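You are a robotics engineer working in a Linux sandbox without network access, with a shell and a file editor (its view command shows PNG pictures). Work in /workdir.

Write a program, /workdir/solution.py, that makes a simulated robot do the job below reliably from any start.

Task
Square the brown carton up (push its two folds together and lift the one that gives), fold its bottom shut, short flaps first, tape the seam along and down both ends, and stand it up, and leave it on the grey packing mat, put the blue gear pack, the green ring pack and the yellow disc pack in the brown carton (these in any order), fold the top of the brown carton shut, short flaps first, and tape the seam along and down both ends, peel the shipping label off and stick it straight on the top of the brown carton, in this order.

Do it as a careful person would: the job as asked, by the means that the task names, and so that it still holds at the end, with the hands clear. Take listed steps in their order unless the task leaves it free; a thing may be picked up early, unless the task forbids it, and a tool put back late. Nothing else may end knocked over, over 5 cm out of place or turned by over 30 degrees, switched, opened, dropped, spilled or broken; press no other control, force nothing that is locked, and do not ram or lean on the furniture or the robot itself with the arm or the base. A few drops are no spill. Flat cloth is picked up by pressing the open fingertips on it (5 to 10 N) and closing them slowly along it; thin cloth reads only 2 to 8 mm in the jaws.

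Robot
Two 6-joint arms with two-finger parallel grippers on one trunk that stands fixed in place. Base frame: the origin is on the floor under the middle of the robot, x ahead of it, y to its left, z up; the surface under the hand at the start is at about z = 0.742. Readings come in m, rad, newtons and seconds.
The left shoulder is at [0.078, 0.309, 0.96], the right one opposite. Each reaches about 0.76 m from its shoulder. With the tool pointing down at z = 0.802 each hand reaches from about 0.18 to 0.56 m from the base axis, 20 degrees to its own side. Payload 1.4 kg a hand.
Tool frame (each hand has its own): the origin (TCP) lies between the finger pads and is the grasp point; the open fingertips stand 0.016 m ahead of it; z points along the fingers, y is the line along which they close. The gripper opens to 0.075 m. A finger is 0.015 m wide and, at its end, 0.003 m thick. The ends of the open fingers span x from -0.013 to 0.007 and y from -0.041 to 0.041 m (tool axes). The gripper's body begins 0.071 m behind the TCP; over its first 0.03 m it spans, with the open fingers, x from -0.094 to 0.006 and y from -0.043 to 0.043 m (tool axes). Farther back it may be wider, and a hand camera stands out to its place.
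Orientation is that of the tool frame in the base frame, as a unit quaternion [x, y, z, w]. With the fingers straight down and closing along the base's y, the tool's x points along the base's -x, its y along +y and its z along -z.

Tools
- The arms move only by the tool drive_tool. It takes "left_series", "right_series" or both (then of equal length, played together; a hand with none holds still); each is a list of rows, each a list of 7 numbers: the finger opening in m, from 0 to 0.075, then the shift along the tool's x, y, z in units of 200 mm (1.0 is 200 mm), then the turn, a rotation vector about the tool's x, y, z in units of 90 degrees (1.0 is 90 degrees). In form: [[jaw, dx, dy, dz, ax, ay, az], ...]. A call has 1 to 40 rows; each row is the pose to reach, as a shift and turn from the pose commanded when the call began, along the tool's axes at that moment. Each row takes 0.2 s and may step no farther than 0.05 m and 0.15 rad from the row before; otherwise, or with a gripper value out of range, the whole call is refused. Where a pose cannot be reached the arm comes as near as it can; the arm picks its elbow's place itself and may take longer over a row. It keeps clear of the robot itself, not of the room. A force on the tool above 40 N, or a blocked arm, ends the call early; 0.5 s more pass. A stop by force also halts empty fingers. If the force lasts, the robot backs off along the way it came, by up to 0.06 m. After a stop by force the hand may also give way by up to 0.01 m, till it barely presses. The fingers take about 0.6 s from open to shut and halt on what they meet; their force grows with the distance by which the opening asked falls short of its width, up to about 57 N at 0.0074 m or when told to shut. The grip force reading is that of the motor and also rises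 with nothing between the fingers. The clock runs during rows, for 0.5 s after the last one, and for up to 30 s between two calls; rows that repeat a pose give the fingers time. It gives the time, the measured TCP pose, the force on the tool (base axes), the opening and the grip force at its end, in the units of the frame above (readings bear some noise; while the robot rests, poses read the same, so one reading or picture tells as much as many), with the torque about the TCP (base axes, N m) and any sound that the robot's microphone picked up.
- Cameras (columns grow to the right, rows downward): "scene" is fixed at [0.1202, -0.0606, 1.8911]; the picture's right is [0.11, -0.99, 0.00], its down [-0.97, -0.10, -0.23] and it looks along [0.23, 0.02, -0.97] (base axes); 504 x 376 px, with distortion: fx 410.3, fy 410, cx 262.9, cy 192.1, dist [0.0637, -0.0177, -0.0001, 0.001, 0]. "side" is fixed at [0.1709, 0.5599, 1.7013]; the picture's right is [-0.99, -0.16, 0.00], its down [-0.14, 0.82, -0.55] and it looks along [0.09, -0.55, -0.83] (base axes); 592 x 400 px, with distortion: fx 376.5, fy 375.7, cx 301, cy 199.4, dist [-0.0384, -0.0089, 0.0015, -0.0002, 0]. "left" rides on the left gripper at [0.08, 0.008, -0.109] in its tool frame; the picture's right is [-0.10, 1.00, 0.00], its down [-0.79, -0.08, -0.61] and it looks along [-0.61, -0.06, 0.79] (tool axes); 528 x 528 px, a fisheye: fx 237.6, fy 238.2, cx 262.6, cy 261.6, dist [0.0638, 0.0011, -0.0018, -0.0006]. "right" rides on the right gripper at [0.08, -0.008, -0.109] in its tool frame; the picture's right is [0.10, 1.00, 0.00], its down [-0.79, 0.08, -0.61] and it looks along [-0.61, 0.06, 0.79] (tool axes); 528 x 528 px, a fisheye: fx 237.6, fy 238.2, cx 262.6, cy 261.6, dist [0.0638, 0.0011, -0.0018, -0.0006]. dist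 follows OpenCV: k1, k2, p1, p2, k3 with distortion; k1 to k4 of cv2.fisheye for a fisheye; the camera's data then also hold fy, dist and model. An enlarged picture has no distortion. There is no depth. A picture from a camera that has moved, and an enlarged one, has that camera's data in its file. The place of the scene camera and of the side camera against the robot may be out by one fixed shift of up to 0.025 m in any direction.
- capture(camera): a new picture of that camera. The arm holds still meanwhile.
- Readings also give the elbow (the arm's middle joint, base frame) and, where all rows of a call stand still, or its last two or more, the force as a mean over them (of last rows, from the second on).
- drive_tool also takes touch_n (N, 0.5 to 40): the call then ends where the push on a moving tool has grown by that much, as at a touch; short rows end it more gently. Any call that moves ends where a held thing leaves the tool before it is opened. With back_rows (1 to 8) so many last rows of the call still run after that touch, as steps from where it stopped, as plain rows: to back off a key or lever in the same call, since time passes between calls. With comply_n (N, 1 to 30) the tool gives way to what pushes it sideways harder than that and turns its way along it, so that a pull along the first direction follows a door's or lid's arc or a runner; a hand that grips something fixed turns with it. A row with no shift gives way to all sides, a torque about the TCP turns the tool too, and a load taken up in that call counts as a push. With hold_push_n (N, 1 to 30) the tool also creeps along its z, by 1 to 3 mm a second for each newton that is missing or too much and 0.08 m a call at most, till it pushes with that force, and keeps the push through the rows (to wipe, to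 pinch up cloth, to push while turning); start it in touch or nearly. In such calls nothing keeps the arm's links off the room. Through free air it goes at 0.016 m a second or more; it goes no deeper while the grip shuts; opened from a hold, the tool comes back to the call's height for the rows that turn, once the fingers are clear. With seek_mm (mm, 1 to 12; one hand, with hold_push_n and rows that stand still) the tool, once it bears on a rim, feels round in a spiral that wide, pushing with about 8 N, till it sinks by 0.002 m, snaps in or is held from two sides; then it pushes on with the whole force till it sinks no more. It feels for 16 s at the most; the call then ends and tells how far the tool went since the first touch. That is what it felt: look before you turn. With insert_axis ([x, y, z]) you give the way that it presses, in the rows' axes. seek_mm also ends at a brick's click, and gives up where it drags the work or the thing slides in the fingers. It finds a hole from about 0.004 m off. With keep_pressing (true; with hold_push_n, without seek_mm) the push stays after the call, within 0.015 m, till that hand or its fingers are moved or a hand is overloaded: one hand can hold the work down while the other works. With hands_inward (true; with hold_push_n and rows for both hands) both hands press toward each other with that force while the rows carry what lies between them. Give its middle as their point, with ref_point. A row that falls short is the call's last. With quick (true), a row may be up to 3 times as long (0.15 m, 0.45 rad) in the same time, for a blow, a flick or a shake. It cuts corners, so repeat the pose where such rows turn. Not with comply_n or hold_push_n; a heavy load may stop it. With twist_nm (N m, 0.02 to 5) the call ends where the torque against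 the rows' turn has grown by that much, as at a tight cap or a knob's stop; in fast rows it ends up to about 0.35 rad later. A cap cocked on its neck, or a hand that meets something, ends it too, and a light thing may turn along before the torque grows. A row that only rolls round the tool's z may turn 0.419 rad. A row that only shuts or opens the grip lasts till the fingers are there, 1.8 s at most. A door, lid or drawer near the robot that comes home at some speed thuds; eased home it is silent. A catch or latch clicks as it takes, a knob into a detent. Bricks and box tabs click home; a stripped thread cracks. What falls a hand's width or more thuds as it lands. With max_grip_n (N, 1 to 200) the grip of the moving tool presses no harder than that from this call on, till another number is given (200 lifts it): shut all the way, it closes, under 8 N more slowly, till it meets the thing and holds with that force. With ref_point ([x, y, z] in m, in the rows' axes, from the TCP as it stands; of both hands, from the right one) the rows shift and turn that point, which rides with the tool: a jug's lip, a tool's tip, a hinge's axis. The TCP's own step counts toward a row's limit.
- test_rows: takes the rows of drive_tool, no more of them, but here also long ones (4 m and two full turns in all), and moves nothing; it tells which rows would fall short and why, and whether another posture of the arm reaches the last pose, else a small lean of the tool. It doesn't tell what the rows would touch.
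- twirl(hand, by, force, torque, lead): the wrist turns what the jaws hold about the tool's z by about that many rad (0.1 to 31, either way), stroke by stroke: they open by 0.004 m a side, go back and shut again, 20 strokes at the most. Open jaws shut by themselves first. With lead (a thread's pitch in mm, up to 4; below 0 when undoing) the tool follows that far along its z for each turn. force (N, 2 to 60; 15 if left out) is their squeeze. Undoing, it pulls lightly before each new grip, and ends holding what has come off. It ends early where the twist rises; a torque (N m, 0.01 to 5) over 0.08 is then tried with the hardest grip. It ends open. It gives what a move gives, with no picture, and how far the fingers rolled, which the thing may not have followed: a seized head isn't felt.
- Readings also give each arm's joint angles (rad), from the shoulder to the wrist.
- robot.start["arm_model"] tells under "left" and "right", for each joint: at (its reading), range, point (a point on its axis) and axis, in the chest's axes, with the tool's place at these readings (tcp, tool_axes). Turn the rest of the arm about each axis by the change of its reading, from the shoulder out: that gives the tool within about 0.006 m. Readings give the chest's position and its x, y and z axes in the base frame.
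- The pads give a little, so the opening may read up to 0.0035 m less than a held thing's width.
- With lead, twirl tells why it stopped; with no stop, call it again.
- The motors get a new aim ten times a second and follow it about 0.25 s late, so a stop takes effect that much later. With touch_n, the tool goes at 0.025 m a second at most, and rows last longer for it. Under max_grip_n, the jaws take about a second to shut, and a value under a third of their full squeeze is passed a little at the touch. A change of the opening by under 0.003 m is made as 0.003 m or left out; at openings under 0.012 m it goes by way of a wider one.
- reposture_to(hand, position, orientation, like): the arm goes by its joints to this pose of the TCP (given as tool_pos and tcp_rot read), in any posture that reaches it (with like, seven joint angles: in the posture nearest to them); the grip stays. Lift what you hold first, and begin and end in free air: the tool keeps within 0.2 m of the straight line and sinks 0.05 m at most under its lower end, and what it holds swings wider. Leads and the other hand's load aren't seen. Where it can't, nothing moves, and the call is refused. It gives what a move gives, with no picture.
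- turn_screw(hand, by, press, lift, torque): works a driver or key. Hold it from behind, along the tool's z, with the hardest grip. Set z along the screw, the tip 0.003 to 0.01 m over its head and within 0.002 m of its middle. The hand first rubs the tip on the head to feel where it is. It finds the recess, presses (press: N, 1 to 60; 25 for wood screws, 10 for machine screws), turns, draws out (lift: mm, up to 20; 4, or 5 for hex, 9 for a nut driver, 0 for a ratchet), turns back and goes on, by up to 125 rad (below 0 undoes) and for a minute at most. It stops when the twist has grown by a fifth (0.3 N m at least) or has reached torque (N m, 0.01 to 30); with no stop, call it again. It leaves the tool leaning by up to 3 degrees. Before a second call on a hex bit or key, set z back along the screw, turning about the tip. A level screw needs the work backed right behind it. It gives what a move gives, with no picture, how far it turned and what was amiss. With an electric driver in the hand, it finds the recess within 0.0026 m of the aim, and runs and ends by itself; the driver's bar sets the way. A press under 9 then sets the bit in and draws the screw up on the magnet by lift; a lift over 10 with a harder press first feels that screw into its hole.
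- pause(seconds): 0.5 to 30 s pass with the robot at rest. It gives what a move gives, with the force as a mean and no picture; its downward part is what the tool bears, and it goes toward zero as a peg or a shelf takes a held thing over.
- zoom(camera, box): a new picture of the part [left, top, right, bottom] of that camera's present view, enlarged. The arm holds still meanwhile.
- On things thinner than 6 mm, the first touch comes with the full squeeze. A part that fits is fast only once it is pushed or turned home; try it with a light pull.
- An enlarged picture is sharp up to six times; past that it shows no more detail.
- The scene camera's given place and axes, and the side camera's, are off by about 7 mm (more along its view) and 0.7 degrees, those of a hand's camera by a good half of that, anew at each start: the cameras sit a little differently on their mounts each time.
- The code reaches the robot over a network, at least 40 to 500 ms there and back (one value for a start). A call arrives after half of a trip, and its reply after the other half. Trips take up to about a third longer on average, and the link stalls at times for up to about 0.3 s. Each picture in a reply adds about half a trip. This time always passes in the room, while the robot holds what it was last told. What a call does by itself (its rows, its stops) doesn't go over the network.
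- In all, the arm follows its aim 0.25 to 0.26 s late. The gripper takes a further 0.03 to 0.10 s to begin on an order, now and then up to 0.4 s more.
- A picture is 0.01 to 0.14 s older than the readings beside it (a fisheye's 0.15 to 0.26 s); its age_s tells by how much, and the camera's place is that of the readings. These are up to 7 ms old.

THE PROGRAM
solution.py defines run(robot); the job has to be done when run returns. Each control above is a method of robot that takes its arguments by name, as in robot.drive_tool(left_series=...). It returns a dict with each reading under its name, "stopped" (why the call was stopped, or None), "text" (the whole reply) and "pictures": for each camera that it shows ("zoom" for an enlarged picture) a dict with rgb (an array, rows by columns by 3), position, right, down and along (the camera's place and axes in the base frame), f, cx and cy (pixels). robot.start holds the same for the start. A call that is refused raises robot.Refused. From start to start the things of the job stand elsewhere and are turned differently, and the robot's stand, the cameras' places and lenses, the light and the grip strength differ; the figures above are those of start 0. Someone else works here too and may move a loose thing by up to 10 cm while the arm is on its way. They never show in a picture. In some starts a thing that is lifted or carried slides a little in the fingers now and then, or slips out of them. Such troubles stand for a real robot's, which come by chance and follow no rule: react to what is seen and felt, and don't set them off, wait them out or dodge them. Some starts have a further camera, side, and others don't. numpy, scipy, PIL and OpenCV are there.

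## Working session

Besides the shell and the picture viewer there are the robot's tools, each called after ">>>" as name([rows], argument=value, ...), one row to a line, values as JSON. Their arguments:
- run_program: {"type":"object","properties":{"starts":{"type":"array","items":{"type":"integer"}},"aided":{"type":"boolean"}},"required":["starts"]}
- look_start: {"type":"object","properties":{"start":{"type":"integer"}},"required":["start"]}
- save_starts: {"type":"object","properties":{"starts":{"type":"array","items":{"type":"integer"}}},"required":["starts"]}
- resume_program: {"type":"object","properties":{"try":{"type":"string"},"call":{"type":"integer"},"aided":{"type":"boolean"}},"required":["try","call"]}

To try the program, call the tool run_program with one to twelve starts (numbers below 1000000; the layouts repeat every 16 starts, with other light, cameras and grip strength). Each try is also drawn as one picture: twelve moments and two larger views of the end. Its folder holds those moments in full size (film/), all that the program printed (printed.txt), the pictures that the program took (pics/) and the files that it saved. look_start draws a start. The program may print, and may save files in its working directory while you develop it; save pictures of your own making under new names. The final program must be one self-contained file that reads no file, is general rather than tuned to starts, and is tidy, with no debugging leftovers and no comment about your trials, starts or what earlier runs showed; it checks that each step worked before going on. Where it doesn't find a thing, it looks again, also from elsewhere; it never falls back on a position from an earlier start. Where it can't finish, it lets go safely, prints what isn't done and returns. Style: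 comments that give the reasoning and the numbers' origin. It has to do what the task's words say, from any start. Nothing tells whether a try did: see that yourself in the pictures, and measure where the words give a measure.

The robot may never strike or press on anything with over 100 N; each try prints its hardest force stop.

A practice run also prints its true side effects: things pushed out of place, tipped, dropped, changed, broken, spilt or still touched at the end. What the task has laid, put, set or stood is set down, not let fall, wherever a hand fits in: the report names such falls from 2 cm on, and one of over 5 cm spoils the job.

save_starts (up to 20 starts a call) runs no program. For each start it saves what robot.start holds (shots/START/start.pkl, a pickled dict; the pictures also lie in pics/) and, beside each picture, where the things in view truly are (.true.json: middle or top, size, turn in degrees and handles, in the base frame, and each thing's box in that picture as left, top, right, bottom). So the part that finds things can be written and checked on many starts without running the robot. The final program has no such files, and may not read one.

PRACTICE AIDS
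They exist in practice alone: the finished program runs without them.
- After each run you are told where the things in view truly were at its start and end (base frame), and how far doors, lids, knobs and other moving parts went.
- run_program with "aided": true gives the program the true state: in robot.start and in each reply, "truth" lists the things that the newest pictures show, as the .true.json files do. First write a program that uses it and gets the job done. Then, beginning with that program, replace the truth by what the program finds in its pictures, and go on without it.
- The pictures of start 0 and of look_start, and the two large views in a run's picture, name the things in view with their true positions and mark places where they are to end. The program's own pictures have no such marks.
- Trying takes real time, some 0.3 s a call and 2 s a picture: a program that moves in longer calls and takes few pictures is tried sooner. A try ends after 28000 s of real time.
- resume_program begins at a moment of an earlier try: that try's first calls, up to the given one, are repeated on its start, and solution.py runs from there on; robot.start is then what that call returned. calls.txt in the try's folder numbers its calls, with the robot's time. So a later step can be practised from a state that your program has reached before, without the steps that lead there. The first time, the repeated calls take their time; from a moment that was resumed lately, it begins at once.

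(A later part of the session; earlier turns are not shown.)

```bash
cd /workdir; cat prog/p0_geometry.py prog/p1_arm.py prog/p2_drive.py
```

```text
"""Squares, tapes, fills, shuts and labels a carton with two soft arms.

The arms' readings are off by some degrees, so the outline of the packing mat serves as a calibration target:
each hand picture refines a model of where that hand truly is. All places below are in the base frame as
that model sees it, in metres; angles are in degrees unless they are joint angles. Each step of the job looks,
acts, looks again and is repeated if the carton is not as it should be.
"""
import contextlib
import copy
import functools
import itertools
import math

import cv2
import numpy as np
from scipy import ndimage
from scipy.spatial.transform import Rotation


class Mishap(Exception):
    """A step went wrong in a way that a new look and another attempt may mend."""


def first_of(attempt, options):
    """What the attempt gives for the first of the options with which it doesn't fail."""
    for option in options[:-1]:
        try:
            return attempt(option)
        except Mishap:
            continue
    return attempt(options[-1])


# ---------------------------------------------------------------------------------------------------------
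# Geometry. Poses are 4 x 4 matrices; most helpers also take stacks of them.
# ---------------------------------------------------------------------------------------------------------
X, Y, Z = np.eye(3)


def vec(*values):
    return np.array(values, float)


def norm(v):
    return np.linalg.norm(v, axis=-1)


def unit(v):
    return v / (norm(v)[..., None] + 1e-12)


def sind(angle):
    return np.sin(np.radians(angle))


def cosd(angle):
    return np.cos(np.radians(angle))


def wrap(angle, period=360):
    return (angle + period / 2) % period - period / 2


def heading(v):
    return np.degrees(np.arctan2(v[..., 1], v[..., 0]))


def spin(axis, radians):
    """Turn about a unit axis (Rodrigues' formula), for one angle or an array of them."""
    k = np.array([[0, -axis[2], axis[1]], [axis[2], 0, -axis[0]], [-axis[1], axis[0], 0]])
    a = np.asarray(radians, float)[..., None, None]
    return np.eye(3) + np.sin(a) * k + (1 - np.cos(a)) * (k @ k)


def turn(axis, degrees):
    return spin(axis, np.radians(degrees))


def from_rotvec(v):
    v = np.asarray(v, float)
    return Rotation.from_rotvec(v.reshape(-1, 3)).as_matrix().reshape(v.shape + (3,))


def to_rotvec(R):
    return Rotation.from_matrix(R.reshape(-1, 3, 3)).as_rotvec().reshape(R.shape[:-1])


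def pose(p, R=np.eye(3)):
    p = np.asarray(p, float)
    T = np.zeros(np.broadcast_shapes(p.shape[:-1], R.shape[:-2]) + (4, 4))
    T[..., :3, :3], T[..., :3, 3], T[..., 3, 3] = R, p, 1
    return T


def place(T):
    return T[..., :3, 3]


def axes(T):
    return T[..., :3, :3]


def inverse(T):
    R = np.swapaxes(axes(T), -1, -2)
    return pose(-(R @ place(T)[..., None])[..., 0], R)


def carry(T, points):
    """Points given in the frame T, in the outer frame. A stack of frames gives a stack of results."""
    points = np.asarray(points, float)
    if points.ndim == 1:
        return axes(T) @ points + place(T)
    return points @ np.swapaxes(axes(T), -1, -2) + place(T)[..., None, :]


def shifted(T, by):
    return pose(place(T) + by, axes(T))


def nudged(T, twist):
    """T shifted by twist[:3] and turned about its own origin by the rotation vector twist[3:]."""
    return pose(place(T) + twist[..., :3], from_rotvec(twist[..., 3:]) @ axes(T))


def twist_between(A, B):
    return np.concatenate([place(B) - place(A), to_rotvec(axes(B) @ np.swapaxes(axes(A), -1, -2))], -1)


def blend(A, B, share):
    return nudged(A, twist_between(A, B) * share)


def flat_pose(x, y, yaw, z):
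    return pose(np.stack(np.broadcast_arrays(x, y, z), -1), turn(Z, yaw))


def slope(function, x, step=1e-5):
    """Derivative of a function of a vector, with the vector's index last."""
    here = function(x)
    return np.stack([(function(x + step * d) - here) / step for d in np.eye(len(x))], -1)


# ---------------------------------------------------------------------------------------------------------
# The arms: kinematics, shape and softness
# ---------------------------------------------------------------------------------------------------------
MIRROR = {"left": -1, "right": 1}
# Link sizes and joint ranges are those of robot.start["arm_model"], without its idle third joint.
ARM_BASE = {"left": vec(0.06, 0.3, 0.96), "right": vec(0.06, -0.3, 0.96)}
UPPER_ARM, FOREARM, WRIST_DROP = vec(0, 0, 0.264), vec(0.245, 0, 0.06), 0.074
SHOULDER_OUT, WRIST_TO_TCP = 0.02, vec(0.044, 0, 0.1663)
JOINT_LOW = vec(-2.583, -1.536, 0.035, -1.536, 0.035, -2.059)
JOINT_HIGH = vec(3.019, 2.059, 3.054, 1.536, 3.107, 2.059)
DOWN = np.diag([-1.0, 1.0, -1.0])
OPEN = 0.075
TIP = vec(0, 0, 0.016)

# Identified from the lag of the joint readings behind their commands: stiffness (N m/rad), the dead band
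# that friction leaves (rad), and how that band widens with the joint's load (rad/N m).
STIFFNESS = vec(80, 80, 80, 10, 10, 10)
DEAD_BAND = vec(0.0068, 0.009, 0.003, 0.020, 0.0185, 0.015)
DEAD_BAND_PER_LOAD = vec(0, 0.002, 0.0033, 0.004, 0, 0)
DROOP = vec(0, 0.0003, 0.0008, 0, 0, 0)
# Identified from hand pictures of the mat: play (rad) and give (rad/N m) between motor and link.
PLAY = np.radians([0.17, 0.09, 0.04, 0.07, 0.16, 0.15])
GIVE = np.radians([0.05, 0.05, 0.03, 0.45, 0.65, 0.7])
# What differs from one day to the next, and by about how much: six joint offsets, the shift and turn of the
# arm's base, and the shift and turn of the camera on its mount.
ERROR_MEAN = np.r_[np.zeros(9), 0, np.radians(-0.9), 0, np.zeros(6)]
ERROR_SD = np.r_[np.radians([0.5, 0.6, 0.6, 3, 2.5, 2.5]), 0.025, 0.025, 0.008, np.radians([0.25, 0.5, 1.5]),
                 np.full(3, 0.0045), np.radians([0.5] * 3)]


def attitude(azimuth, tilt, roll=0):
    """Tool axes: from straight down the fingers tilt toward the azimuth. At roll 0 the camera is below."""
    return turn(Z, azimuth) @ turn(Y, -np.asarray(tilt)) @ turn(Z, roll) @ DOWN


def holding(p, R, point=TIP):
    """The tool pose with axes R that brings the tool's point to p."""
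    return pose(p - (R @ np.asarray(point)[..., None])[..., 0], R)


def chain(name, q):
    """Tool pose, and each joint's axis and a point on it."""
    s, q = MIRROR[name], np.asarray(q)
    yaw = spin(Z, s * q[..., 0])
    forearm = yaw @ spin(Y, q[..., 1] + q[..., 2] - math.pi / 2)
    wrist = forearm @ spin(Y, q[..., 3] - math.pi / 2)
    R = wrist @ spin(X, -s * (q[..., 4] - math.pi / 2)) @ spin(Z, -s * q[..., 5]) @ DOWN
    shoulder = ARM_BASE[name] + yaw[..., 0] * SHOULDER_OUT
    elbow = shoulder + yaw @ spin(Y, q[..., 1]) @ UPPER_ARM
    upper_wrist = elbow + forearm @ FOREARM
    lower_wrist = upper_wrist - wrist[..., 2] * WRIST_DROP
    across = yaw[..., 1]
    joint_axes = np.stack([s * yaw[..., 2], across, across, across, -s * wrist[..., 0], s * R[..., 2]], -2)
    pivots = np.stack([0 * shoulder + ARM_BASE[name], shoulder, elbow, upper_wrist, lower_wrist, lower_wrist], -2)
    return pose(lower_wrist + R @ WRIST_TO_TCP, R), joint_axes, pivots


def solve(name, T):
    """Elbow-up joint angles for a tool pose, and how far the arm is from being stretched out (about rad)."""
    s = MIRROR[name]
    w = place(T) - axes(T) @ WRIST_TO_TCP - ARM_BASE[name]
    yaw = np.arctan2(w[..., 1], w[..., 0])
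    M = spin(Z, -yaw) @ axes(T) @ DOWN
    pitch = np.arctan2(M[..., 0, 2], M[..., 2, 2])
    out = norm(w[..., :2]) - SHOULDER_OUT + WRIST_DROP * np.sin(pitch)
    up = w[..., 2] + WRIST_DROP * np.cos(pitch)
    a, b, c = norm(UPPER_ARM), norm(FOREARM), np.hypot(out, up)
    bend = np.arccos(np.clip((c * c - a * a - b * b) / (2 * a * b), -1, 1))
    shoulder = np.arctan2(out, up) - np.arctan2(b * np.sin(bend), a + b * np.cos(bend))
    elbow = bend + math.atan2(FOREARM[2], FOREARM[0])
    q = [s * yaw, shoulder, elbow, wrap(pitch - shoulder - elbow + math.pi, 2 * math.pi),
         math.pi / 2 + s * np.arcsin(np.clip(M[..., 1, 2], -1, 1)), -s * np.arctan2(M[..., 1, 0], M[..., 1, 1])]
    return np.stack(q, -1), (a + b - c) * 10


def beads(start, end, count, radius):
    """A row of spheres (x, y, z, radius)."""
    return np.c_[np.linspace(start, end, count), np.full(count, radius)]


def camera_place(name):
    return vec(0.08, -MIRROR[name] * 0.008, -0.109)


def hand_spheres(name, gap):
    """The hand in its tool frame, measured in pictures: two tapering fingers, their carriages, the rail, the
    motor and the camera on its stalk."""
    finger = np.vstack([beads((0.005, 0.002, 0.006), (0.007, 0.002, -0.05), 5, 0.002),
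                        beads((-0.015, 0.002, 0.004), (-0.09, 0.002, -0.05), 6, 0.002),
                        beads((0.004, 0.006, 0.003), (0.006, 0.033, -0.05), 5, 0.002),
                        beads((-0.015, 0.006, 0.003), (-0.06, 0.033, -0.05), 5, 0.002),
                        beads((0.004, 0.002, 0.014), (-0.006, 0.002, 0.014), 2, 0.002),
                        beads((0, 0.026, -0.062), (-0.092, 0.026, -0.062), 5, 0.012)]) + vec(0, gap / 2, 0, 0)
    rail = [beads((-0.002, y, -0.08), (-0.086, y, -0.08), 4, 0.012) for y in (-0.033, 0, 0.033)]
    return np.vstack([finger, finger * vec(1, -1, 1, 1), *rail,
                      beads((-0.044, 0, -0.115), (-0.044, 0, -0.175), 3, 0.033),
                      beads((0, 0, -0.12), (0.06, 0, -0.115), 4, 0.009), np.r_[camera_place(name), 0.018]])


HAND_SPHERES = len(hand_spheres("left", 0))
ARM_SPHERES = HAND_SPHERES + 13     # with those of the links; those of a load follow


def leading(R, direction):
    """The corner of the shut fingertips that lies foremost in a direction, in the tool's frame."""
    corners = np.array([(x, y, TIP[2]) for x in (-0.008, 0.005) for y in (-0.003, 0.003)])
    return corners[np.argmax((np.asarray(direction)[..., None, :] @ R @ corners.T)[..., 0, :], -1)]


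def gripping(R, direction):
    """Whether the shut fingertips hold on card when they press that way. They do with their outer side, and
    slide with their end or their narrow edges."""
    return np.abs(R[..., 1] @ direction) > 0.68


def rise_of(R, points):
    """How far points of the tool lie above the lowest corner of its shut fingertips."""
    return (R @ (points - leading(R, -Z))[..., None])[..., 2, 0]


def carry_spheres(T, spheres):
    centres = carry(T, spheres[:, :3])
    return np.concatenate([centres, np.broadcast_to(spheres[:, 3:], centres.shape[:-1] + (1,))], -1)


class Arm:
    """One arm: what it reads, what it was told, and the model that links both to where the hand truly is."""

    def __init__(self, name):
        self.name = name
        self.error, self.error_cov = ERROR_MEAN, np.diag(ERROR_SD ** 2)
        self.reading = self.q = self.gap = self.force = None
        self.command = None                     # the pose that the robot was last told, as it reads poses
        self.aim = None                         # the true pose that was meant by it
        self.in_step = False                    # False after a stop, when the command is only roughly known
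        self.idle = False                       # True while it only stands where its last task has left it
        self.jaw = OPEN
        self.tints = []                         # the colour cast of its camera, picture by picture
        self.lean = np.zeros(6)                 # -1..1: on which side of its dead band each joint trails
        self.push, self.point = np.zeros(3), TIP    # the force that the tool is to exert, and where
        self.held, self.load = None, np.eye(4)      # the thing that it carries, and its pose in the tool's frame
        self.source = None                          # where that thing lay, and the opening with which it was taken

    @property
    def weight(self):
        return 9.81 * self.held.mass if self.held else 0

    def base(self, error=None):
        error = self.error if error is None else error
        return nudged(pose(ARM_BASE[self.name]), error[6:12]) @ pose(-ARM_BASE[self.name])

    def set_error(self, error):
        """With a new model, the standing command means another pose."""
        meant = self.joints(self.aim)[0] - self.error[:6]
        self.error, self.aim = error, self.pose_at(meant, error)

    def torques(self, q, push):
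        """Joint torques from the arm's own weight (link masses estimated), and from the load and the push."""
        T, joint_axes, pivots = chain(self.name, q)

        def of(point, force, joints=6):
            return (np.cross(point - pivots, force) * joint_axes).sum(1) * (np.arange(6) < joints)

        links = [((pivots[j] + pivots[j + 1]) / 2, mass, j + 1) for j, mass in ((1, 1.2), (2, 0.9), (3, 0.45))]
        links += [(pivots[4], 0.35, 5), (carry(T, (-0.035, 0, -0.1)), 0.75, 6)]
        own = sum(of(centre, -9.81 * mass * Z, joints) for centre, mass, joints in links)
        return own, of(place(T @ self.load), -self.weight * Z) + of(carry(T, self.point), -push)

    def link_angles(self):
        """The links' angles by the readings, but for the joint offsets."""
        return self.q - PLAY * self.lean + GIVE * sum(self.torques(self.q, self.push))

    def pose_at(self, link_angles, error):
        return self.base(error) @ chain(self.name, link_angles + error[:6])[0]

    @property
    def pose(self):
        return self.pose_at(self.link_angles(), self.error)

    def where(self):
        return carry(self.pose, self.point)

    def lag(self):
        return carry(self.aim, self.point) - self.where()

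    def joints(self, T):
        """True joint angles for true tool poses, and the room (rad) that is left to the nearest limit."""
        q, slack = solve(self.name, inverse(self.base()) @ T)
        read = q - self.error[:6]
        return q, np.minimum(np.minimum(read - JOINT_LOW, JOINT_HIGH - read).min(-1), slack)

    def tool(self, q):
        return self.base() @ chain(self.name, q)[0]

    def spheres(self, q, gap=None):
        """The arm, the hand and its load as spheres, for true joint angles."""
        T, joint_axes, pivots = chain(self.name, q)
        shoulder, elbow, upper, lower = (pivots[..., j, :] for j in (1, 2, 3, 4))
        out = -MIRROR[self.name] * joint_axes[..., 4, :]
        along = unit(upper - elbow)
        raised = elbow + 0.058 * unit(np.cross(along, joint_axes[..., 1, :])) + 0.014 * along
        # Round the elbow, the radii are those by which the robot keeps its arms apart (probed with test_rows).
        rows = [(lower + out * 0.04, lower + out * 0.075, (0.034, 0.034)), (upper, upper + out * 0.06, (0.036, 0.036)),
                (raised, upper, (0.04, 0.064, 0.042, 0.038, 0.038, 0.038)),
                ((shoulder + elbow) / 2, elbow, (0.046, 0.051, 0.059))]
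        links = np.stack([np.concatenate([a + (b - a) * k / (len(radii) - 1), 0 * a[..., :1] + radius], -1)
                          for a, b, radii in rows for k, radius in enumerate(radii)], -2)
        hand = carry_spheres(T, hand_spheres(self.name, self.jaw if gap is None else gap))
        load = [carry_spheres(T @ self.load, self.held.spheres)] if self.held else []
< truncated lines 352-408 >
...   def free(a, b):
        q = np.linspace(a, b, int(norm((b - a) * weight) / 0.012) + 2)
        # Near an end that lies closer to something, the margin shrinks to what that end has.
        eased = [gap - 0.003 + 0.15 * norm((q - end) * weight)[:, None] for gap, end in zip(at_ends, (start, goal))]
        return (gaps(arm.spheres(q), boxes, other_arm) >= np.minimum(margin, np.minimum(*eased))).all()

    def branch(tree, node):
        return branch(tree, node[1]) + [node[0]] if node else []

    if free(start, goal):
        return [start, goal]
    low = np.maximum(np.minimum(start, goal) - 0.7, JOINT_LOW + arm.error[:6] + vec(0, 0, 0.4, 0.1, 0.1, 0.1))
    high = np.minimum(np.maximum(start, goal) + 0.7, JOINT_HIGH + arm.error[:6] - 0.1)
    trees = [[(start, None)], [(goal, None)]]
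    for count in range(3000):
        tree, facing = trees[count % 2], trees[1 - count % 2]
        target = rng.uniform(low, high)
        near = min(tree, key=lambda node: norm((node[0] - target) * weight))
        new = near[0] + (target - near[0]) * min(1, rng.uniform(0.03, 0.25) / norm((target - near[0]) * weight))
        if free(near[0], new):
            tree.append((new, near))
            meet = min(facing, key=lambda node: norm((node[0] - new) * weight))
            if free(new, meet[0]):
                path = (branch(tree, tree[-1]) + branch(facing, meet)[::-1])[::1 - 2 * (count % 2)]
                break
    else:
        raise Mishap(f"the {arm.name} hand finds no free way")
    for _ in range(25):
        i, j = np.sort(rng.integers(0, len(path) - 1, 2))
        a, b = (path[k] + (path[k + 1] - path[k]) * rng.random() for k in (i, j))
        if i < j and free(a, b):
            path = path[:i + 1] + [a, b] + path[j + 1:]
    return path


# ---------------------------------------------------------------------------------------------------------
# Driving the arms
# ---------------------------------------------------------------------------------------------------------
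FAR_AWAY = np.array([[9.0, 0, 0, 0]])       # stands for the other arm where that will have made room
SOFTNESS = 110                              # N/m; a little less than the least stiffness measured at the tool


def only(good, ways):
    """Puts the ways that aren't good out of reach, so that no plan takes them."""
    return shifted(ways, ~good[:, None, None] * Z * 9)


class Rig:
    """Both arms and the room round them."""

    def __init__(self, robot):
        self.robot = robot
        self.left, self.right = self.arms = Arm("left"), Arm("right")
        self.heard, self.mat, self.rng = [], None, np.random.default_rng(0)
        self.things = []                        # those that rest on the table and have been found
        # The robot's own crossbar and mast, measured in pictures; the rest is added as it is seen.
        self.boxes = {"crossbar": (pose((0.025, 0, 0.828)), vec(0.14, 0.43, 0.034)),
                      "mast": (pose((-0.06, 0, 1.2)), vec(0.045, 0.045, 0.4)),
                      "table": (pose((0.7, 0, MAT_Z - 0.1)), vec(0.6, 1.2, 0.1))}
        self.read(robot.start)
        self.lose_step(self.arms)

    def other(self, arm):
        return self.right if arm is self.left else self.left

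    def read(self, reply):
        for arm in self.arms:
            if arm.name + "_tool_pos" in reply:
                arm.reading = pose(reply[arm.name + "_tool_pos"],
                                   Rotation.from_quat(reply[arm.name + "_tcp_rot"]).as_matrix())
                arm.q = solve(arm.name, arm.reading)[0]     # finer than the rounded joint readings
                arm.gap, arm.force = reply[arm.name + "_finger_gap"], vec(*reply[arm.name + "_ft_force"])
        self.heard += [line for line in reply.get("text", "").splitlines() if line.startswith("heard")]
        return reply

    def hears(self, sound):
        return any(sound in line for line in self.heard)

    def lose_step(self, arms):
        """After a stop the robot commands about the pose where the hand stands."""
        for arm in arms:
            arm.push, arm.lean, arm.in_step = np.zeros(3), np.zeros(6), False
            arm.command, arm.aim = arm.reading, arm.pose

    def regain_step(self, arm):
        """Rows are relative to the last command; naming a pose outright makes that known exactly again."""
        T = arm.reading
        try:
            self.read(self.robot.reposture_to(hand=arm.name, position=place(T).tolist(),
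                                              orientation=Rotation.from_matrix(axes(T)).as_quat().tolist()))
        except self.robot.Refused:
            return
        arm.command, arm.aim, arm.in_step = T, arm.pose, True

    def move(self, ways, pushes=None, step=0.03, rest=0, least=1, **options):
        """Leads each arm of `ways` through its true poses, with equally many for both. `pushes` are the forces
        that the tools exert there (or, given once, at the end). A row covers `step` at most, each stretch has
        `least` rows or more, and `rest` more rows stand still at the end."""
        ways = {arm: list(np.reshape(way, (-1, 4, 4))) for arm, way in ways.items()}
        count = max(map(len, ways.values()))
        forces, commands = {}, {arm: [] for arm in ways}
        for arm in ways:
            push = np.asarray((pushes or {}).get(arm, arm.push), float)
            forces[arm] = push if push.ndim == 2 else np.linspace(arm.push, push, count + 1)[1:]
        for i in range(count):
            twists = [twist_between(arm.aim, way[i]) for arm, way in ways.items()]
            rows = max(least, *(math.ceil(max(norm(t[:3]) / step, norm(t[3:]) / 0.12) - 1e-6) for t in twists))
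            for arm, way in ways.items():
                before = arm.joints(arm.aim)[0]
                for share in np.arange(1, rows + 1) / rows:
                    q = arm.joints(blend(arm.aim, way[i], share))[0]
                    commands[arm].append(arm.command_for(q, arm.push + (forces[arm][i] - arm.push) * share, before))
                    before = q
                arm.aim, arm.push = way[i], forces[arm][i]
        self.send(commands, rest, options)

    def send(self, commands, rest, options):
        """Cuts the commands into rows that the robot takes (0.05 m, 0.15 rad, 40 a call) and plays them."""
        rows = {arm: [arm.command] for arm in commands}
        for poses in zip(*commands.values()):
            twists = [twist_between(rows[arm][-1], T) for arm, T in zip(commands, poses)]
            count = max(1, *(math.ceil(max(norm(t[:3]) / 0.048, norm(t[3:]) / 0.145)) for t in twists))
            for arm, twist in zip(commands, twists):
                rows[arm] += [nudged(rows[arm][-1], twist * k / count) for k in range(1, count + 1)]
        rows = {arm: poses[1:] + poses[-1:] * rest for arm, poses in rows.items()}
        for first in range(0, max(map(len, rows.values())), 40):
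            series = {}
            for arm, poses in rows.items():
                steps = inverse(arm.command) @ np.array(poses[first:first + 40])
                series[arm.name + "_series"] = np.c_[np.full(len(steps), arm.jaw), place(steps) / 0.2,
                                                     to_rotvec(axes(steps)) / (math.pi / 2)].tolist()
                arm.command = poses[first:first + 40][-1]
            try:
                reply = self.read(self.robot.drive_tool(**series, **options))
            except self.robot.Refused as refusal:
                self.lose_step(rows)
                raise Mishap(f"a move was refused ({refusal})")
            if reply["stopped"] or "out of reach" in reply["text"]:
                self.lose_step(rows if "out of reach" in reply["text"] else self.arms)
                raise Mishap(f"a move was cut short ({reply['stopped'] or 'out of reach'})")

    def follow(self, arm, way, pushes, tolerance):
        """Leads a pressing tool through a way, and yields the number of each pose that it has reached. The pushes
        are the least that it takes: where the tool falls behind, it pushes harder that way, and keeps that up till
        it has caught up. It ends early where even 16 N leave it far behind."""
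        more = np.zeros(3)
        for k, (T, push) in enumerate(zip(way, pushes)):
            for _ in range(7):
                self.move({arm: T}, {arm: arm.bearable(push + more, 16)}, step=0.007, least=2)
                lag, ahead = arm.lag(), max(-arm.lag() @ unit(push), 0)
                more = (arm.push - push + lag * min(1.5 * SOFTNESS, 2.5 / norm(lag))) * (ahead < 1.5 * tolerance)
                more -= min(more @ unit(push), 0) * unit(push)
                behind = norm(lag + ahead * unit(push))
                if behind < tolerance:
                    break
            traced(self, [arm, self.other(arm)], k)  #dev
            if behind > 3.5 * tolerance:
                return
            yield k

    def shift(self, arm, by, push=None, **options):
        self.move({arm: shifted(arm.aim, by)}, None if push is None else {arm: push}, **options)

    def set_jaw(self, arm, opening, **options):
        arm.jaw = opening
        self.move({arm: arm.aim}, rest=3, **options)

    def obstacles(self, but=()):
        """The boxes to keep clear of, without those of the things and fixtures named in `but`."""
        return ([box for name, box in self.boxes.items() if name not in but]
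                + [box for thing in self.things if thing.name not in but for box in thing.boxes()])

    def freedom(self, arm, tools, gap=None, touched=(), but=(), beside=None, tip=0.02):
        """How well the arm can take each of a stack of tool poses: 1 is amply, under 0 not at all. Ample are
        0.2 rad from a joint's limit, 0.04 m from the other arm (which may be given as the spheres `beside`), and
        0.02 m from the room, less toward the fingertips. Their last `tip` and the load may touch the table
        and the boxes `touched`."""
        q, room = arm.joints(tools)
        free, able = room / 0.2, room > 0
        spheres = arm.spheres(q[able], gap)
        behind = ((carry(tools[able], TIP)[:, None] - spheres[..., :3]) * tools[able][:, None, :3, 2]).sum(-1)
        behind[:, HAND_SPHERES:] = 1
        ample = np.clip(0.2 * behind, 0.005, 0.02)
        shares = [box_gaps(spheres, box) / ample for box in self.obstacles([*but, "table"])]
        behind[:, ARM_SPHERES:] = -1
        shares += [np.where(behind < tip, 1, box_gaps(spheres, box) / ample)
                   for box in [*touched, self.boxes["table"]]]
        apart = sphere_gap(spheres, self.other(arm).body() if beside is None else beside)
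        free[able] = np.min([free[able], np.min(shares, (0, 2)), (apart - 0.01) / 0.03], 0)
        return np.minimum(free, 1)

    def plan(self, arm, what, make, ranges, checks, enough=0.1, **scene):
        """Searches for a good way to do something. `make` turns columns of values from the `ranges` (least, best,
        most; without a best one, all are as good) into a stack of ways, each a few tool poses, and further stacks.
        `checks` names the poses to check, with those arguments of `freedom` in which they differ from `scene`.
        Gives the best way and what belongs to it, if its freedom is `enough`."""
        low, best, high = np.transpose([r if len(r) == 3 else (r[0], np.mean(r), r[1]) for r in ranges])
        wished = np.array([len(r) == 3 for r in ranges])
        shares = self.rng.uniform(-1, 1, (600, len(best))) * np.linspace(0, 1, 600)[:, None] ** (0.4 * wished)

        def merit():
            return np.where(free > 0, np.sqrt(np.abs(free)), 2 * free) - (shares ** 2 * wished).sum(1) / 8

        for spread in (0.3, 0.25, 0.2, 0.15, 0.1, 0.1, 0.05):
            values = best + shares * np.where(shares < 0, best - low, high - best)
            made = make(*values.T)
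            ways = made[0][:, list(checks)]
            q, room = arm.joints(ways)
            steps = twist_between(ways[:, :-1], ways[:, 1:])
            jumps = np.abs(np.diff(q, axis=1)).max(-1) - 6 * norm(steps[..., :3]) - 1.5 * norm(steps[..., 3:])
            free = np.minimum(np.minimum(room.min(1), 0.5 - jumps.max(1, initial=0)) / 0.2, 1)
            # Reach is quick to check and bounds the merit, so only promising ways are checked against the room.
            checked = np.zeros(len(ways), bool)
            while checked.sum() < 240 and not checked[np.argsort(-merit())[:8]].all():
                some = np.argsort(np.where(checked, np.inf, -merit()))[:40]
                checked[some] = True
                for k, special in enumerate(checks.values()):
                    free[some] = np.minimum(free[some], self.freedom(arm, ways[some, k], **{**scene, **special}))
            top = np.argsort(np.where(checked, -merit(), np.inf))[:8]
            if free[top[0]] > (0.9 if spread > 0.2 else 0.5) and merit()[top[0]] > 0.75 - (0.3 - spread) * 4:
                break
            more = shares[self.rng.choice(top, 200)] + self.rng.normal(0, spread, (200, len(best)))
            shares = np.vstack([shares[top], np.clip(more, -1, 1)])
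        explain(self, arm, what, ways[top[0]], free[top[0]], values[top[0]], checks, scene)  #dev
        if free[top[0]] < enough:
            raise Mishap(f"the {arm.name} hand has no room to {what}")
        return [column[top[0]] for column in made]

    def park(self, arm, jaw=None):
        """Out to its own side, clear of the other arm's work."""
        s = MIRROR[arm.name]
        self.travel(arm, pose((0.27, -s * 0.47, 1.03), attitude(-s * 30, 15)), jaw)

    def travel(self, arm, goal, jaw=None, but=(), margin=0.02):
        """Takes the hand to a pose by a free way. `but` names what it need not keep clear of."""
        if not arm.in_step:
            self.regain_step(arm)
        q, room = arm.joints(goal)
        if room < 0:
            raise Mishap(f"the {arm.name} hand can't reach a pose")
        arm.idle, other = False, self.other(arm)
        if other.idle and sphere_gap(arm.spheres(np.linspace(arm.joints(arm.aim)[0], q, 8)), other.body()).min() < 0.03:
            self.park(other)
        jaw = arm.jaw if jaw is None else jaw
        arm.jaw = max(arm.jaw, jaw)     # planned with the wider of the two openings
        path = plan_path(arm, q, self.obstacles(but), other.body(), margin)
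        arm.jaw, way = jaw, []
        for a, b in zip(path, path[1:]):
            way += list(arm.tool(np.linspace(a, b, int(np.abs(b - a).max() / 0.1) + 2)[1:]))
        self.move({arm: way}, {arm: np.zeros(3)}, step=0.04, rest=1)

    def settle(self, arm, T, tolerance=0.001, **options):
        """Goes to a pose in free air and works off what the joints' friction leaves over."""
        self.move({arm: T}, rest=1, **options)
        for _ in range(3):
            miss = carry(T, arm.point) - arm.where()
            if np.abs(miss).max() < tolerance:
                break
            self.shift(arm, 0.7 * miss, rest=1)
```

```bash
cd /workdir; sed -n 205,272p prog/p1_arm.py; cat prog/p9_job.py
```

```text
                ((shoulder + elbow) / 2, elbow, (0.046, 0.051, 0.059))]
        links = np.stack([np.concatenate([a + (b - a) * k / (len(radii) - 1), 0 * a[..., :1] + radius], -1)
                          for a, b, radii in rows for k, radius in enumerate(radii)], -2)
        hand = carry_spheres(T, hand_spheres(self.name, self.jaw if gap is None else gap))
        load = [carry_spheres(T @ self.load, self.held.spheres)] if self.held else []
        spheres = np.concatenate([hand, links, *load], -2)
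        spheres[..., :3] = spheres[..., :3] @ axes(self.base()).T + place(self.base())
        return spheres

    def body(self):
        return self.spheres(self.joints(self.aim)[0])

    def bearable(self, push, most=20):
        """The push, cut down to `most` N and to what turns the command 0.3 rad off the soft arm's pose. Not far
        beyond that, the robot takes the arm for blocked."""
        q = self.joints(self.aim)[0]
        pushes = np.outer(np.linspace(1, 0.3, 15), push * min(1, most / (norm(push) + 1e-9)))
        return next((push for push in pushes if norm(self.torques(q, push)[1] / STIFFNESS @ chain(self.name, q)[1]) < 0.3),
                    pushes[-1])

    def command_for(self, q, push, before):
        """The command that brings the links to q with the tool exerting `push`: it leads the joints by their
        dead band, on the side toward which they go, and by their load over their stiffness."""
        self.lean = np.clip(self.lean + (q - before) / 0.002, -1, 1)
        own, load = self.torques(q, push)
        motor = q - self.error[:6] + PLAY * self.lean - GIVE * (own + load)
        band = DEAD_BAND + DEAD_BAND_PER_LOAD * np.abs(own + load)
        told = np.clip(motor + band * self.lean - DROOP * own - load / STIFFNESS, JOINT_LOW + 0.01, JOINT_HIGH - 0.01)
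        told[2] = max(told[2], 0.3)     # short of the stretched arm, which the robot calls out of reach
        return chain(self.name, told)[0]


# ---------------------------------------------------------------------------------------------------------
# Keeping clear. Obstacles are boxes (pose, half sizes), by name.
# ---------------------------------------------------------------------------------------------------------
def box_gaps(spheres, box):
    frame, half = box
    outside = np.abs((spheres[..., :3] - place(frame)) @ axes(frame)) - half
    return norm(np.maximum(outside, 0)) + np.minimum(outside.max(-1), 0) - spheres[..., 3]


def sphere_gap(spheres, others):
    """Least gap between each set of spheres of a stack and one other set."""
    a, b = spheres[..., :3], others[:, :3]
    squares = (a * a).sum(-1)[..., None] + (b * b).sum(-1) - 2 * a @ b.T
    return (np.sqrt(np.maximum(squares, 0)) - spheres[..., 3:] - others[:, 3]).min((-1, -2))


def gaps(spheres, boxes, other_arm):
    """Least gap to each box and, last, to the other arm."""
    return np.stack([box_gaps(spheres, box).min(-1) for box in boxes] + [sphere_gap(spheres, other_arm)], -1)


def plan_path(arm, goal, boxes, other_arm, margin):
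    """A joint path to `goal` by two trees that grow toward each other (RRT-connect), then cut short. It
    keeps the margin from everything that its two ends keep it from."""
    start = arm.joints(arm.aim)[0]
    rng = np.random.default_rng(0)
    weight = vec(0.5, 0.45, 0.35, 0.25, 0.2, 0.12)      # about how far the hand moves per rad of each joint
    at_ends = gaps(arm.spheres(np.array([start, goal])), boxes, other_arm)

    def free(a, b):
        q = np.linspace(a, b, int(norm((b - a) * weight) / 0.012) + 2)
        # Near an end that lies closer to something, the margin shrinks to what that end has.
        eased = [gap - 0.003 + 0.15 * norm((q - end) * weight)[:, None] for gap, end in zip(at_ends, (start, goal))]
        return (gaps(arm.spheres(q), boxes, other_arm) >= np.minimum(margin, np.minimum(*eased))).all()

    def branch(tree, node):


# ---------------------------------------------------------------------------------------------------------
# The job
# ---------------------------------------------------------------------------------------------------------
# A fit or a search that finds nothing to work with fails with one of the latter two.
TROUBLES = Mishap, ValueError, IndexError


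def back_off(rig):
    """After a mishap: draws both hands clear, and takes note of a load that has slipped out."""
    for arm in rig.arms:
        if not arm.in_step:
            rig.regain_step(arm)
        with contextlib.suppress(Mishap):
            rig.move({arm: arm.pose}, {arm: 0 * Z}, least=2, rest=3)
        if arm.held and arm.gap < 0.01:
            thing, arm.held, fell = arm.held, None, arm.pose @ arm.load
            thing.pose, thing.share = flat_pose(*place(fell)[:2], heading(fell[:3, 0]), thing.rest_z), 0
            rig.things.append(thing)
        with contextlib.suppress(Mishap):
            if not arm.held and arm.gap > 0.001:
                rig.set_jaw(arm, max(arm.gap, 0.025))
            if place(arm.aim)[2] < 1:
                away = hovering(arm.aim @ pose(-0.02 * Z * (not arm.held)), 0.02)
                way = [T for T in (away, hovering(away, 0.04)) if arm.joints(T)[1] > 0.05]
                rig.move({arm: way or arm.aim}, step=0.012)
    for arm in rig.arms:
        if not arm.held:
            with contextlib.suppress(Mishap):
                rig.park(arm)


class Job:
    """Each step looks, and tells that its goal is reached or else acts once."""

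    def __init__(self, robot):
        self.rig = Rig(robot)
        self.carton, self.gun, self.feeder = Carton(), new_gun(), new_feeder()
        self.packs = [new_pack(colour) for colour in ("green", "blue", "yellow")]
        self.packed = {}        # the poses of the packs that are in the carton, in the frame of its foot
        self.views, self.gun_home, self.gun_stand = [], None, None
        self.doubt = None       # about the carton, since it was last seen
        self.fussy = False      # about the carton's place: so it is after a mishap, till the carton has been moved
        self.count = 0          # of the steps that are done

    def steps(self):
        """What is to be done, how, and in how many rounds at most."""
        def closing(end):
            return [(f"fold the {flap} {end} flap", functools.partial(self.fold, flap), 7)
                    for flap in ("left", "right", "back", "front")] + [(f"tape the {end}", self.tape, 10)]

        return [("find the things", self.survey, 4), ("make room", self.make_room, 8),
                ("slide the flat carton into reach", self.slide, 9), ("square the carton up", self.square, 8),
                ("stand it on its top", self.stand, 5), *closing("bottom"),
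                ("lay the gun aside", self.lay_gun_aside, 6), ("stand the carton up", self.turn_over, 5),
                *((f"put the {pack.name} in", functools.partial(self.stow, pack), 10) for pack in self.packs),
                *closing("top"), ("put the gun back", self.return_gun, 8), ("stick the label on", self.label, 5),
                ("leave the carton on the mat", self.leave, 2)]

    def look(self):
        if self.doubt is not None:
            see_carton(self.rig, self.carton, **self.doubt)
        self.doubt = None
        for pack, at in self.packed.items():
            pack.pose = self.carton.foot @ at

    def goal(self, posture):
        """Where the carton is to be: on the mat, where both hands reach it and the leaflet and the gun leave room.
        Bottom up it may stand partly beside the mat."""
        x, y, _ = place(self.rig.mat)
        if posture == "flat":
            foot = flat_pose(np.clip(0.49, x - 0.06, x + 0.05), np.clip(-0.12, y + 0.06, y + 0.09), -96, MAT_Z)
            return foot @ pose(X * WIDTH / 2)
        x = max(0.44, x - 0.14) if posture == "bottom up" else np.clip(0.44, x - 0.075, x + 0.075)
        return flat_pose(x, np.clip(-0.165, y - 0.09, y + 0.09), -85.5, MAT_Z)

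    def off(self, goal, shift, yaw):
        return (np.abs(place(goal) - place(self.carton.foot))[:2] > shift).any() or abs(
            wrap(self.carton.yaw - heading(goal[:3, 0]))) > yaw

    def overhang(self):
        """How far the carton's walls stand out over the mat's edge."""
        return (np.abs(carry(inverse(self.rig.mat), self.carton.corners()[:32])) - MAT_HALF)[:, :2].max()

    def survey(self):
        rig, things = self.rig, [self.carton, self.gun, self.feeder, *self.packs]
        if not self.views:
            self.views = get_bearings(rig)
        missing = [thing for thing in things if thing.share < 0.45 and find_anywhere(thing, self.views, rig.mat) < 0.45]
        note('   found', *(t.name + ' %.2f' % t.share for t in things))  #dev
        if missing:
            for arm in rig.arms:
                around = carry(rig.mat, MAT_POINTS[::4] - 0.25 * MIRROR[arm.name] * Y)
                self.views.append(look_from(rig, arm, around, (0.3, 0.55), avoid=self.views))
            return False
        face_flat_right(self.carton, nearest_views(self.views, place(self.carton.pose), 6))
        report(rig, self.carton, [], (self.carton.pose, 0))  #dev
        rig.things, self.views, self.gun_home = things, [], self.gun.pose
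        del rig.boxes["unseen"]
        return True

    def see_pack(self, pack):
        first_of(lambda arm: see(self.rig, pack, [arm], 0.015, 8), self.rig.arms[::1 if pack.pose[1, 3] > 0.13 else -1])

    def make_room(self):
        """Moves a pack that the standing carton would come too near to, for its own sake or for the hand's."""
        rig, ends = self.rig, [self.goal(posture) for posture in ("bottom up", "upright")]
        space = blend(*ends, 0.5), vec(LENGTH / 2 + 0.005, WIDTH / 2 + 0.005 + norm(place(ends[0]) - place(ends[1])) / 2, 0.18)
        for pack in self.packs:
            gap = box_gaps(carry_spheres(pack.pose, pack.spheres), space).min()
            rig.boxes["carton's space"] = space
            hindered = gap < 0.025 or gap < 0.06 and upright_grips(rig, pack, alike(pack, np.arange(4) / 4)).max() < 0.5
            spots = free_spots(rig, pack) if hindered else None
            del rig.boxes["carton's space"]
            if hindered:
                self.see_pack(pack)
                return bring_pack(rig, pack, spots)
        return True

    def slide(self):
        self.look()
        if not self.off(self.goal("flat"), (0.015, 0.035), 7):
            return True
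        self.doubt = dict(shift=0.02, yaw=8, shear=0.5)
        slide_flat(self.rig, self.carton, self.goal("flat"))

    def square(self):
        self.look()
        if 75 < self.carton.angle("shear") < 105:
            return True
        self.doubt = dict(shear=10)
        square_up(self.rig, self.carton)

    def stand(self):
        self.look()
        if self.carton.standing:
            return True
        self.doubt = dict(shift=0.015, others=[copy.copy(self.carton)])
        stand_up(self.rig, self.carton, self.goal("bottom up"))

    def in_place(self):
        """Draws the carton back by a long flap if the work has shifted it, unless tape holds that flap down."""
        self.look()
        carton, upright = self.carton, self.carton.form[5] > 45
        goal = self.goal("upright" if upright else "bottom up")
        astray = self.off(goal, *((0.01, 3) if self.fussy else (0.025, 8))) or upright and self.overhang() > 0.015
        if astray and carton.angle("front") < 60:
            self.doubt, self.fussy = dict(shift=0.015), False
            drag_carton(self.rig, carton, goal, sum(pack.mass for pack in self.packed))
        return self.doubt is None

    def fold(self, flap):
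        self.look()
        # The packs keep a short flap from going down as far as in the empty carton.
        if self.carton.angle(flap) > (35 if flap in ("front", "back") else 72 if self.packed else 85):
            return True
        if self.in_place():
            self.doubt = dict(shift=0.015, yaw=6, scan=[flap])
            if flap in ("front", "back"):
                fold_long_flap(self.rig, self.carton, flap)
            else:
                fold_short_flap(self.rig, self.carton, flap, not self.packed)

    def tape(self):
        rig, gun = self.rig, self.gun
        if not self.in_place():
            return False
        rig.park(rig.left)
        see(rig, gun, [rig.right], 0.015, 8)
        if not can_take_gun(rig, gun):
            return move_gun(rig, gun, self.gun_home, False)
        self.gun_stand = gun.pose if self.gun_stand is None else self.gun_stand
        pick_up(rig, rig.right, gun, gun.pose @ WORKING_GRIP, HANDLE_OPENING, HANDLE_WIDTH)
        rig.right.source = self.gun_stand, HANDLE_OPENING
        taping = Taping(rig, self.carton, not self.packed)
        self.doubt = dict(shift=0.015, yaw=6, scan=["front", "back"])
        taping.begin()
        taping.finish()
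        self.doubt = dict(shift=0.015, yaw=6)
        try:
            taping.part()
        except Mishap:      # the strip is laid, and parts as the gun is taken away
            back_off(rig)
        return True

    def lay_gun_aside(self):
        """The gun has been put back by now. If it slipped on the way, it may lie where the carton is to swing."""
        rig, gun = self.rig, self.gun
        if gun.share == 0:
            see(rig, gun, [rig.right], 0.015, 8)
        if box_gaps(carry_spheres(gun.pose, gun.spheres), (self.carton.foot, vec(0.17, 0.2, 0.2))).min() > 0:
            return True
        move_gun(rig, gun, self.gun_home, False)

    def return_gun(self):
        see(self.rig, self.gun, [self.rig.right], 0.015, 8)
        miss = twist_between(self.gun.pose, self.gun_home)
        if norm(miss[:2]) < 0.02 and abs(miss[5]) < math.radians(12):
            return True
        move_gun(self.rig, self.gun, self.gun_home, True)

    def turn_over(self):
        self.look()
        carton = self.carton
        if carton.standing and carton.form[5] > 45:
            return True
        self.doubt = dict(shift=0.015, yaw=6, others=carton.tumbled())
        swing_upright(self.rig, carton, self.goal("upright"))

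    def stow(self, pack):
        rig, carton, (first, second, _) = self.rig, self.carton, self.packs
        if not self.in_place():
            return False
        if pack.share == 0 and inside(carton, pack) is not None:    # it has slipped out over the carton
            look_inside(rig, carton, pack)
            if pack.share < 0.3:
                self.see_pack(pack)
        at = inside(carton, pack)
        if at is not None:
            self.packed[pack] = inverse(carton.foot) @ pack.pose
            if pack is not first or abs(at[1]) > WIDTH / 2 - pack.halves[0, 1] - 0.007:
                return True
            del self.packed[pack]
            push_aside(rig, carton, pack, np.sign(at[1]))
        else:
            self.see_pack(pack)
            likes = alike(pack, np.arange(4) / 4)
            free = upright_grips(rig, pack, likes)
            if free.max() < 0.4:
                return bring_pack(rig, pack, free_spots(rig, pack))
            rig.park(rig.left)
            take_pack(rig, rig.right, pack, likes[free.argmax()], pack_grip(pack))
            across = 0.008 if pack is first else -0.008 * np.sign(inside(carton, first)[1])
            lower_pack(rig, carton, across, FLOOR + 2 * second.halves[0, 2] * (pack not in (first, second)))
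        look_inside(rig, carton, pack)

    def label(self):
        rig = self.rig
        self.look()
        if label_shows(rig, self.carton):
            return True
        see(rig, self.feeder, [rig.left])
        labelling = first_of(lambda arm: Labelling(rig, arm, self.feeder, self.carton), rig.arms)
        labelling.peel()
        mark(self, 'peeled')  #dev
        self.doubt = {}
        labelling.stick()
        labelling.smooth()

    def leave(self):
        self.look()
        return self.overhang() < 0.04

    def empty_hands(self):
        for arm in self.rig.arms:
            if arm.held:
                put_back(self.rig, arm)

    def achieve(self, what, step, rounds):
        for _ in range(rounds):
            try:
                self.empty_hands()
                if step():
                    return True
            except TROUBLES as trouble:
                print(f"Trouble with the step '{what}': {trouble}.")
                if not isinstance(trouble, Mishap): print('END', __import__('traceback').format_exc()[-500:])  #dev
                self.fussy = True
                back_off(self.rig)
        return False

    def work(self):
        steps = self.steps()
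        while self.count < len(steps) and self.achieve(*steps[self.count]):
            self.count, self.fussy = self.count + 1, False
            mark(self, steps[self.count - 1][0])  #dev
            if self.count == STOP[0]: return  #dev
        undone = [what for what, _, _ in steps[self.count:]]
        if not self.achieve("draw the hands clear", lambda: [self.rig.park(arm) for arm in self.rig.arms], 3):
            undone.append("draw the hands clear")
        print("Not done: " + "; ".join(undone) if undone else "The job is done.")


def run(robot):
    Job(robot).work()
```

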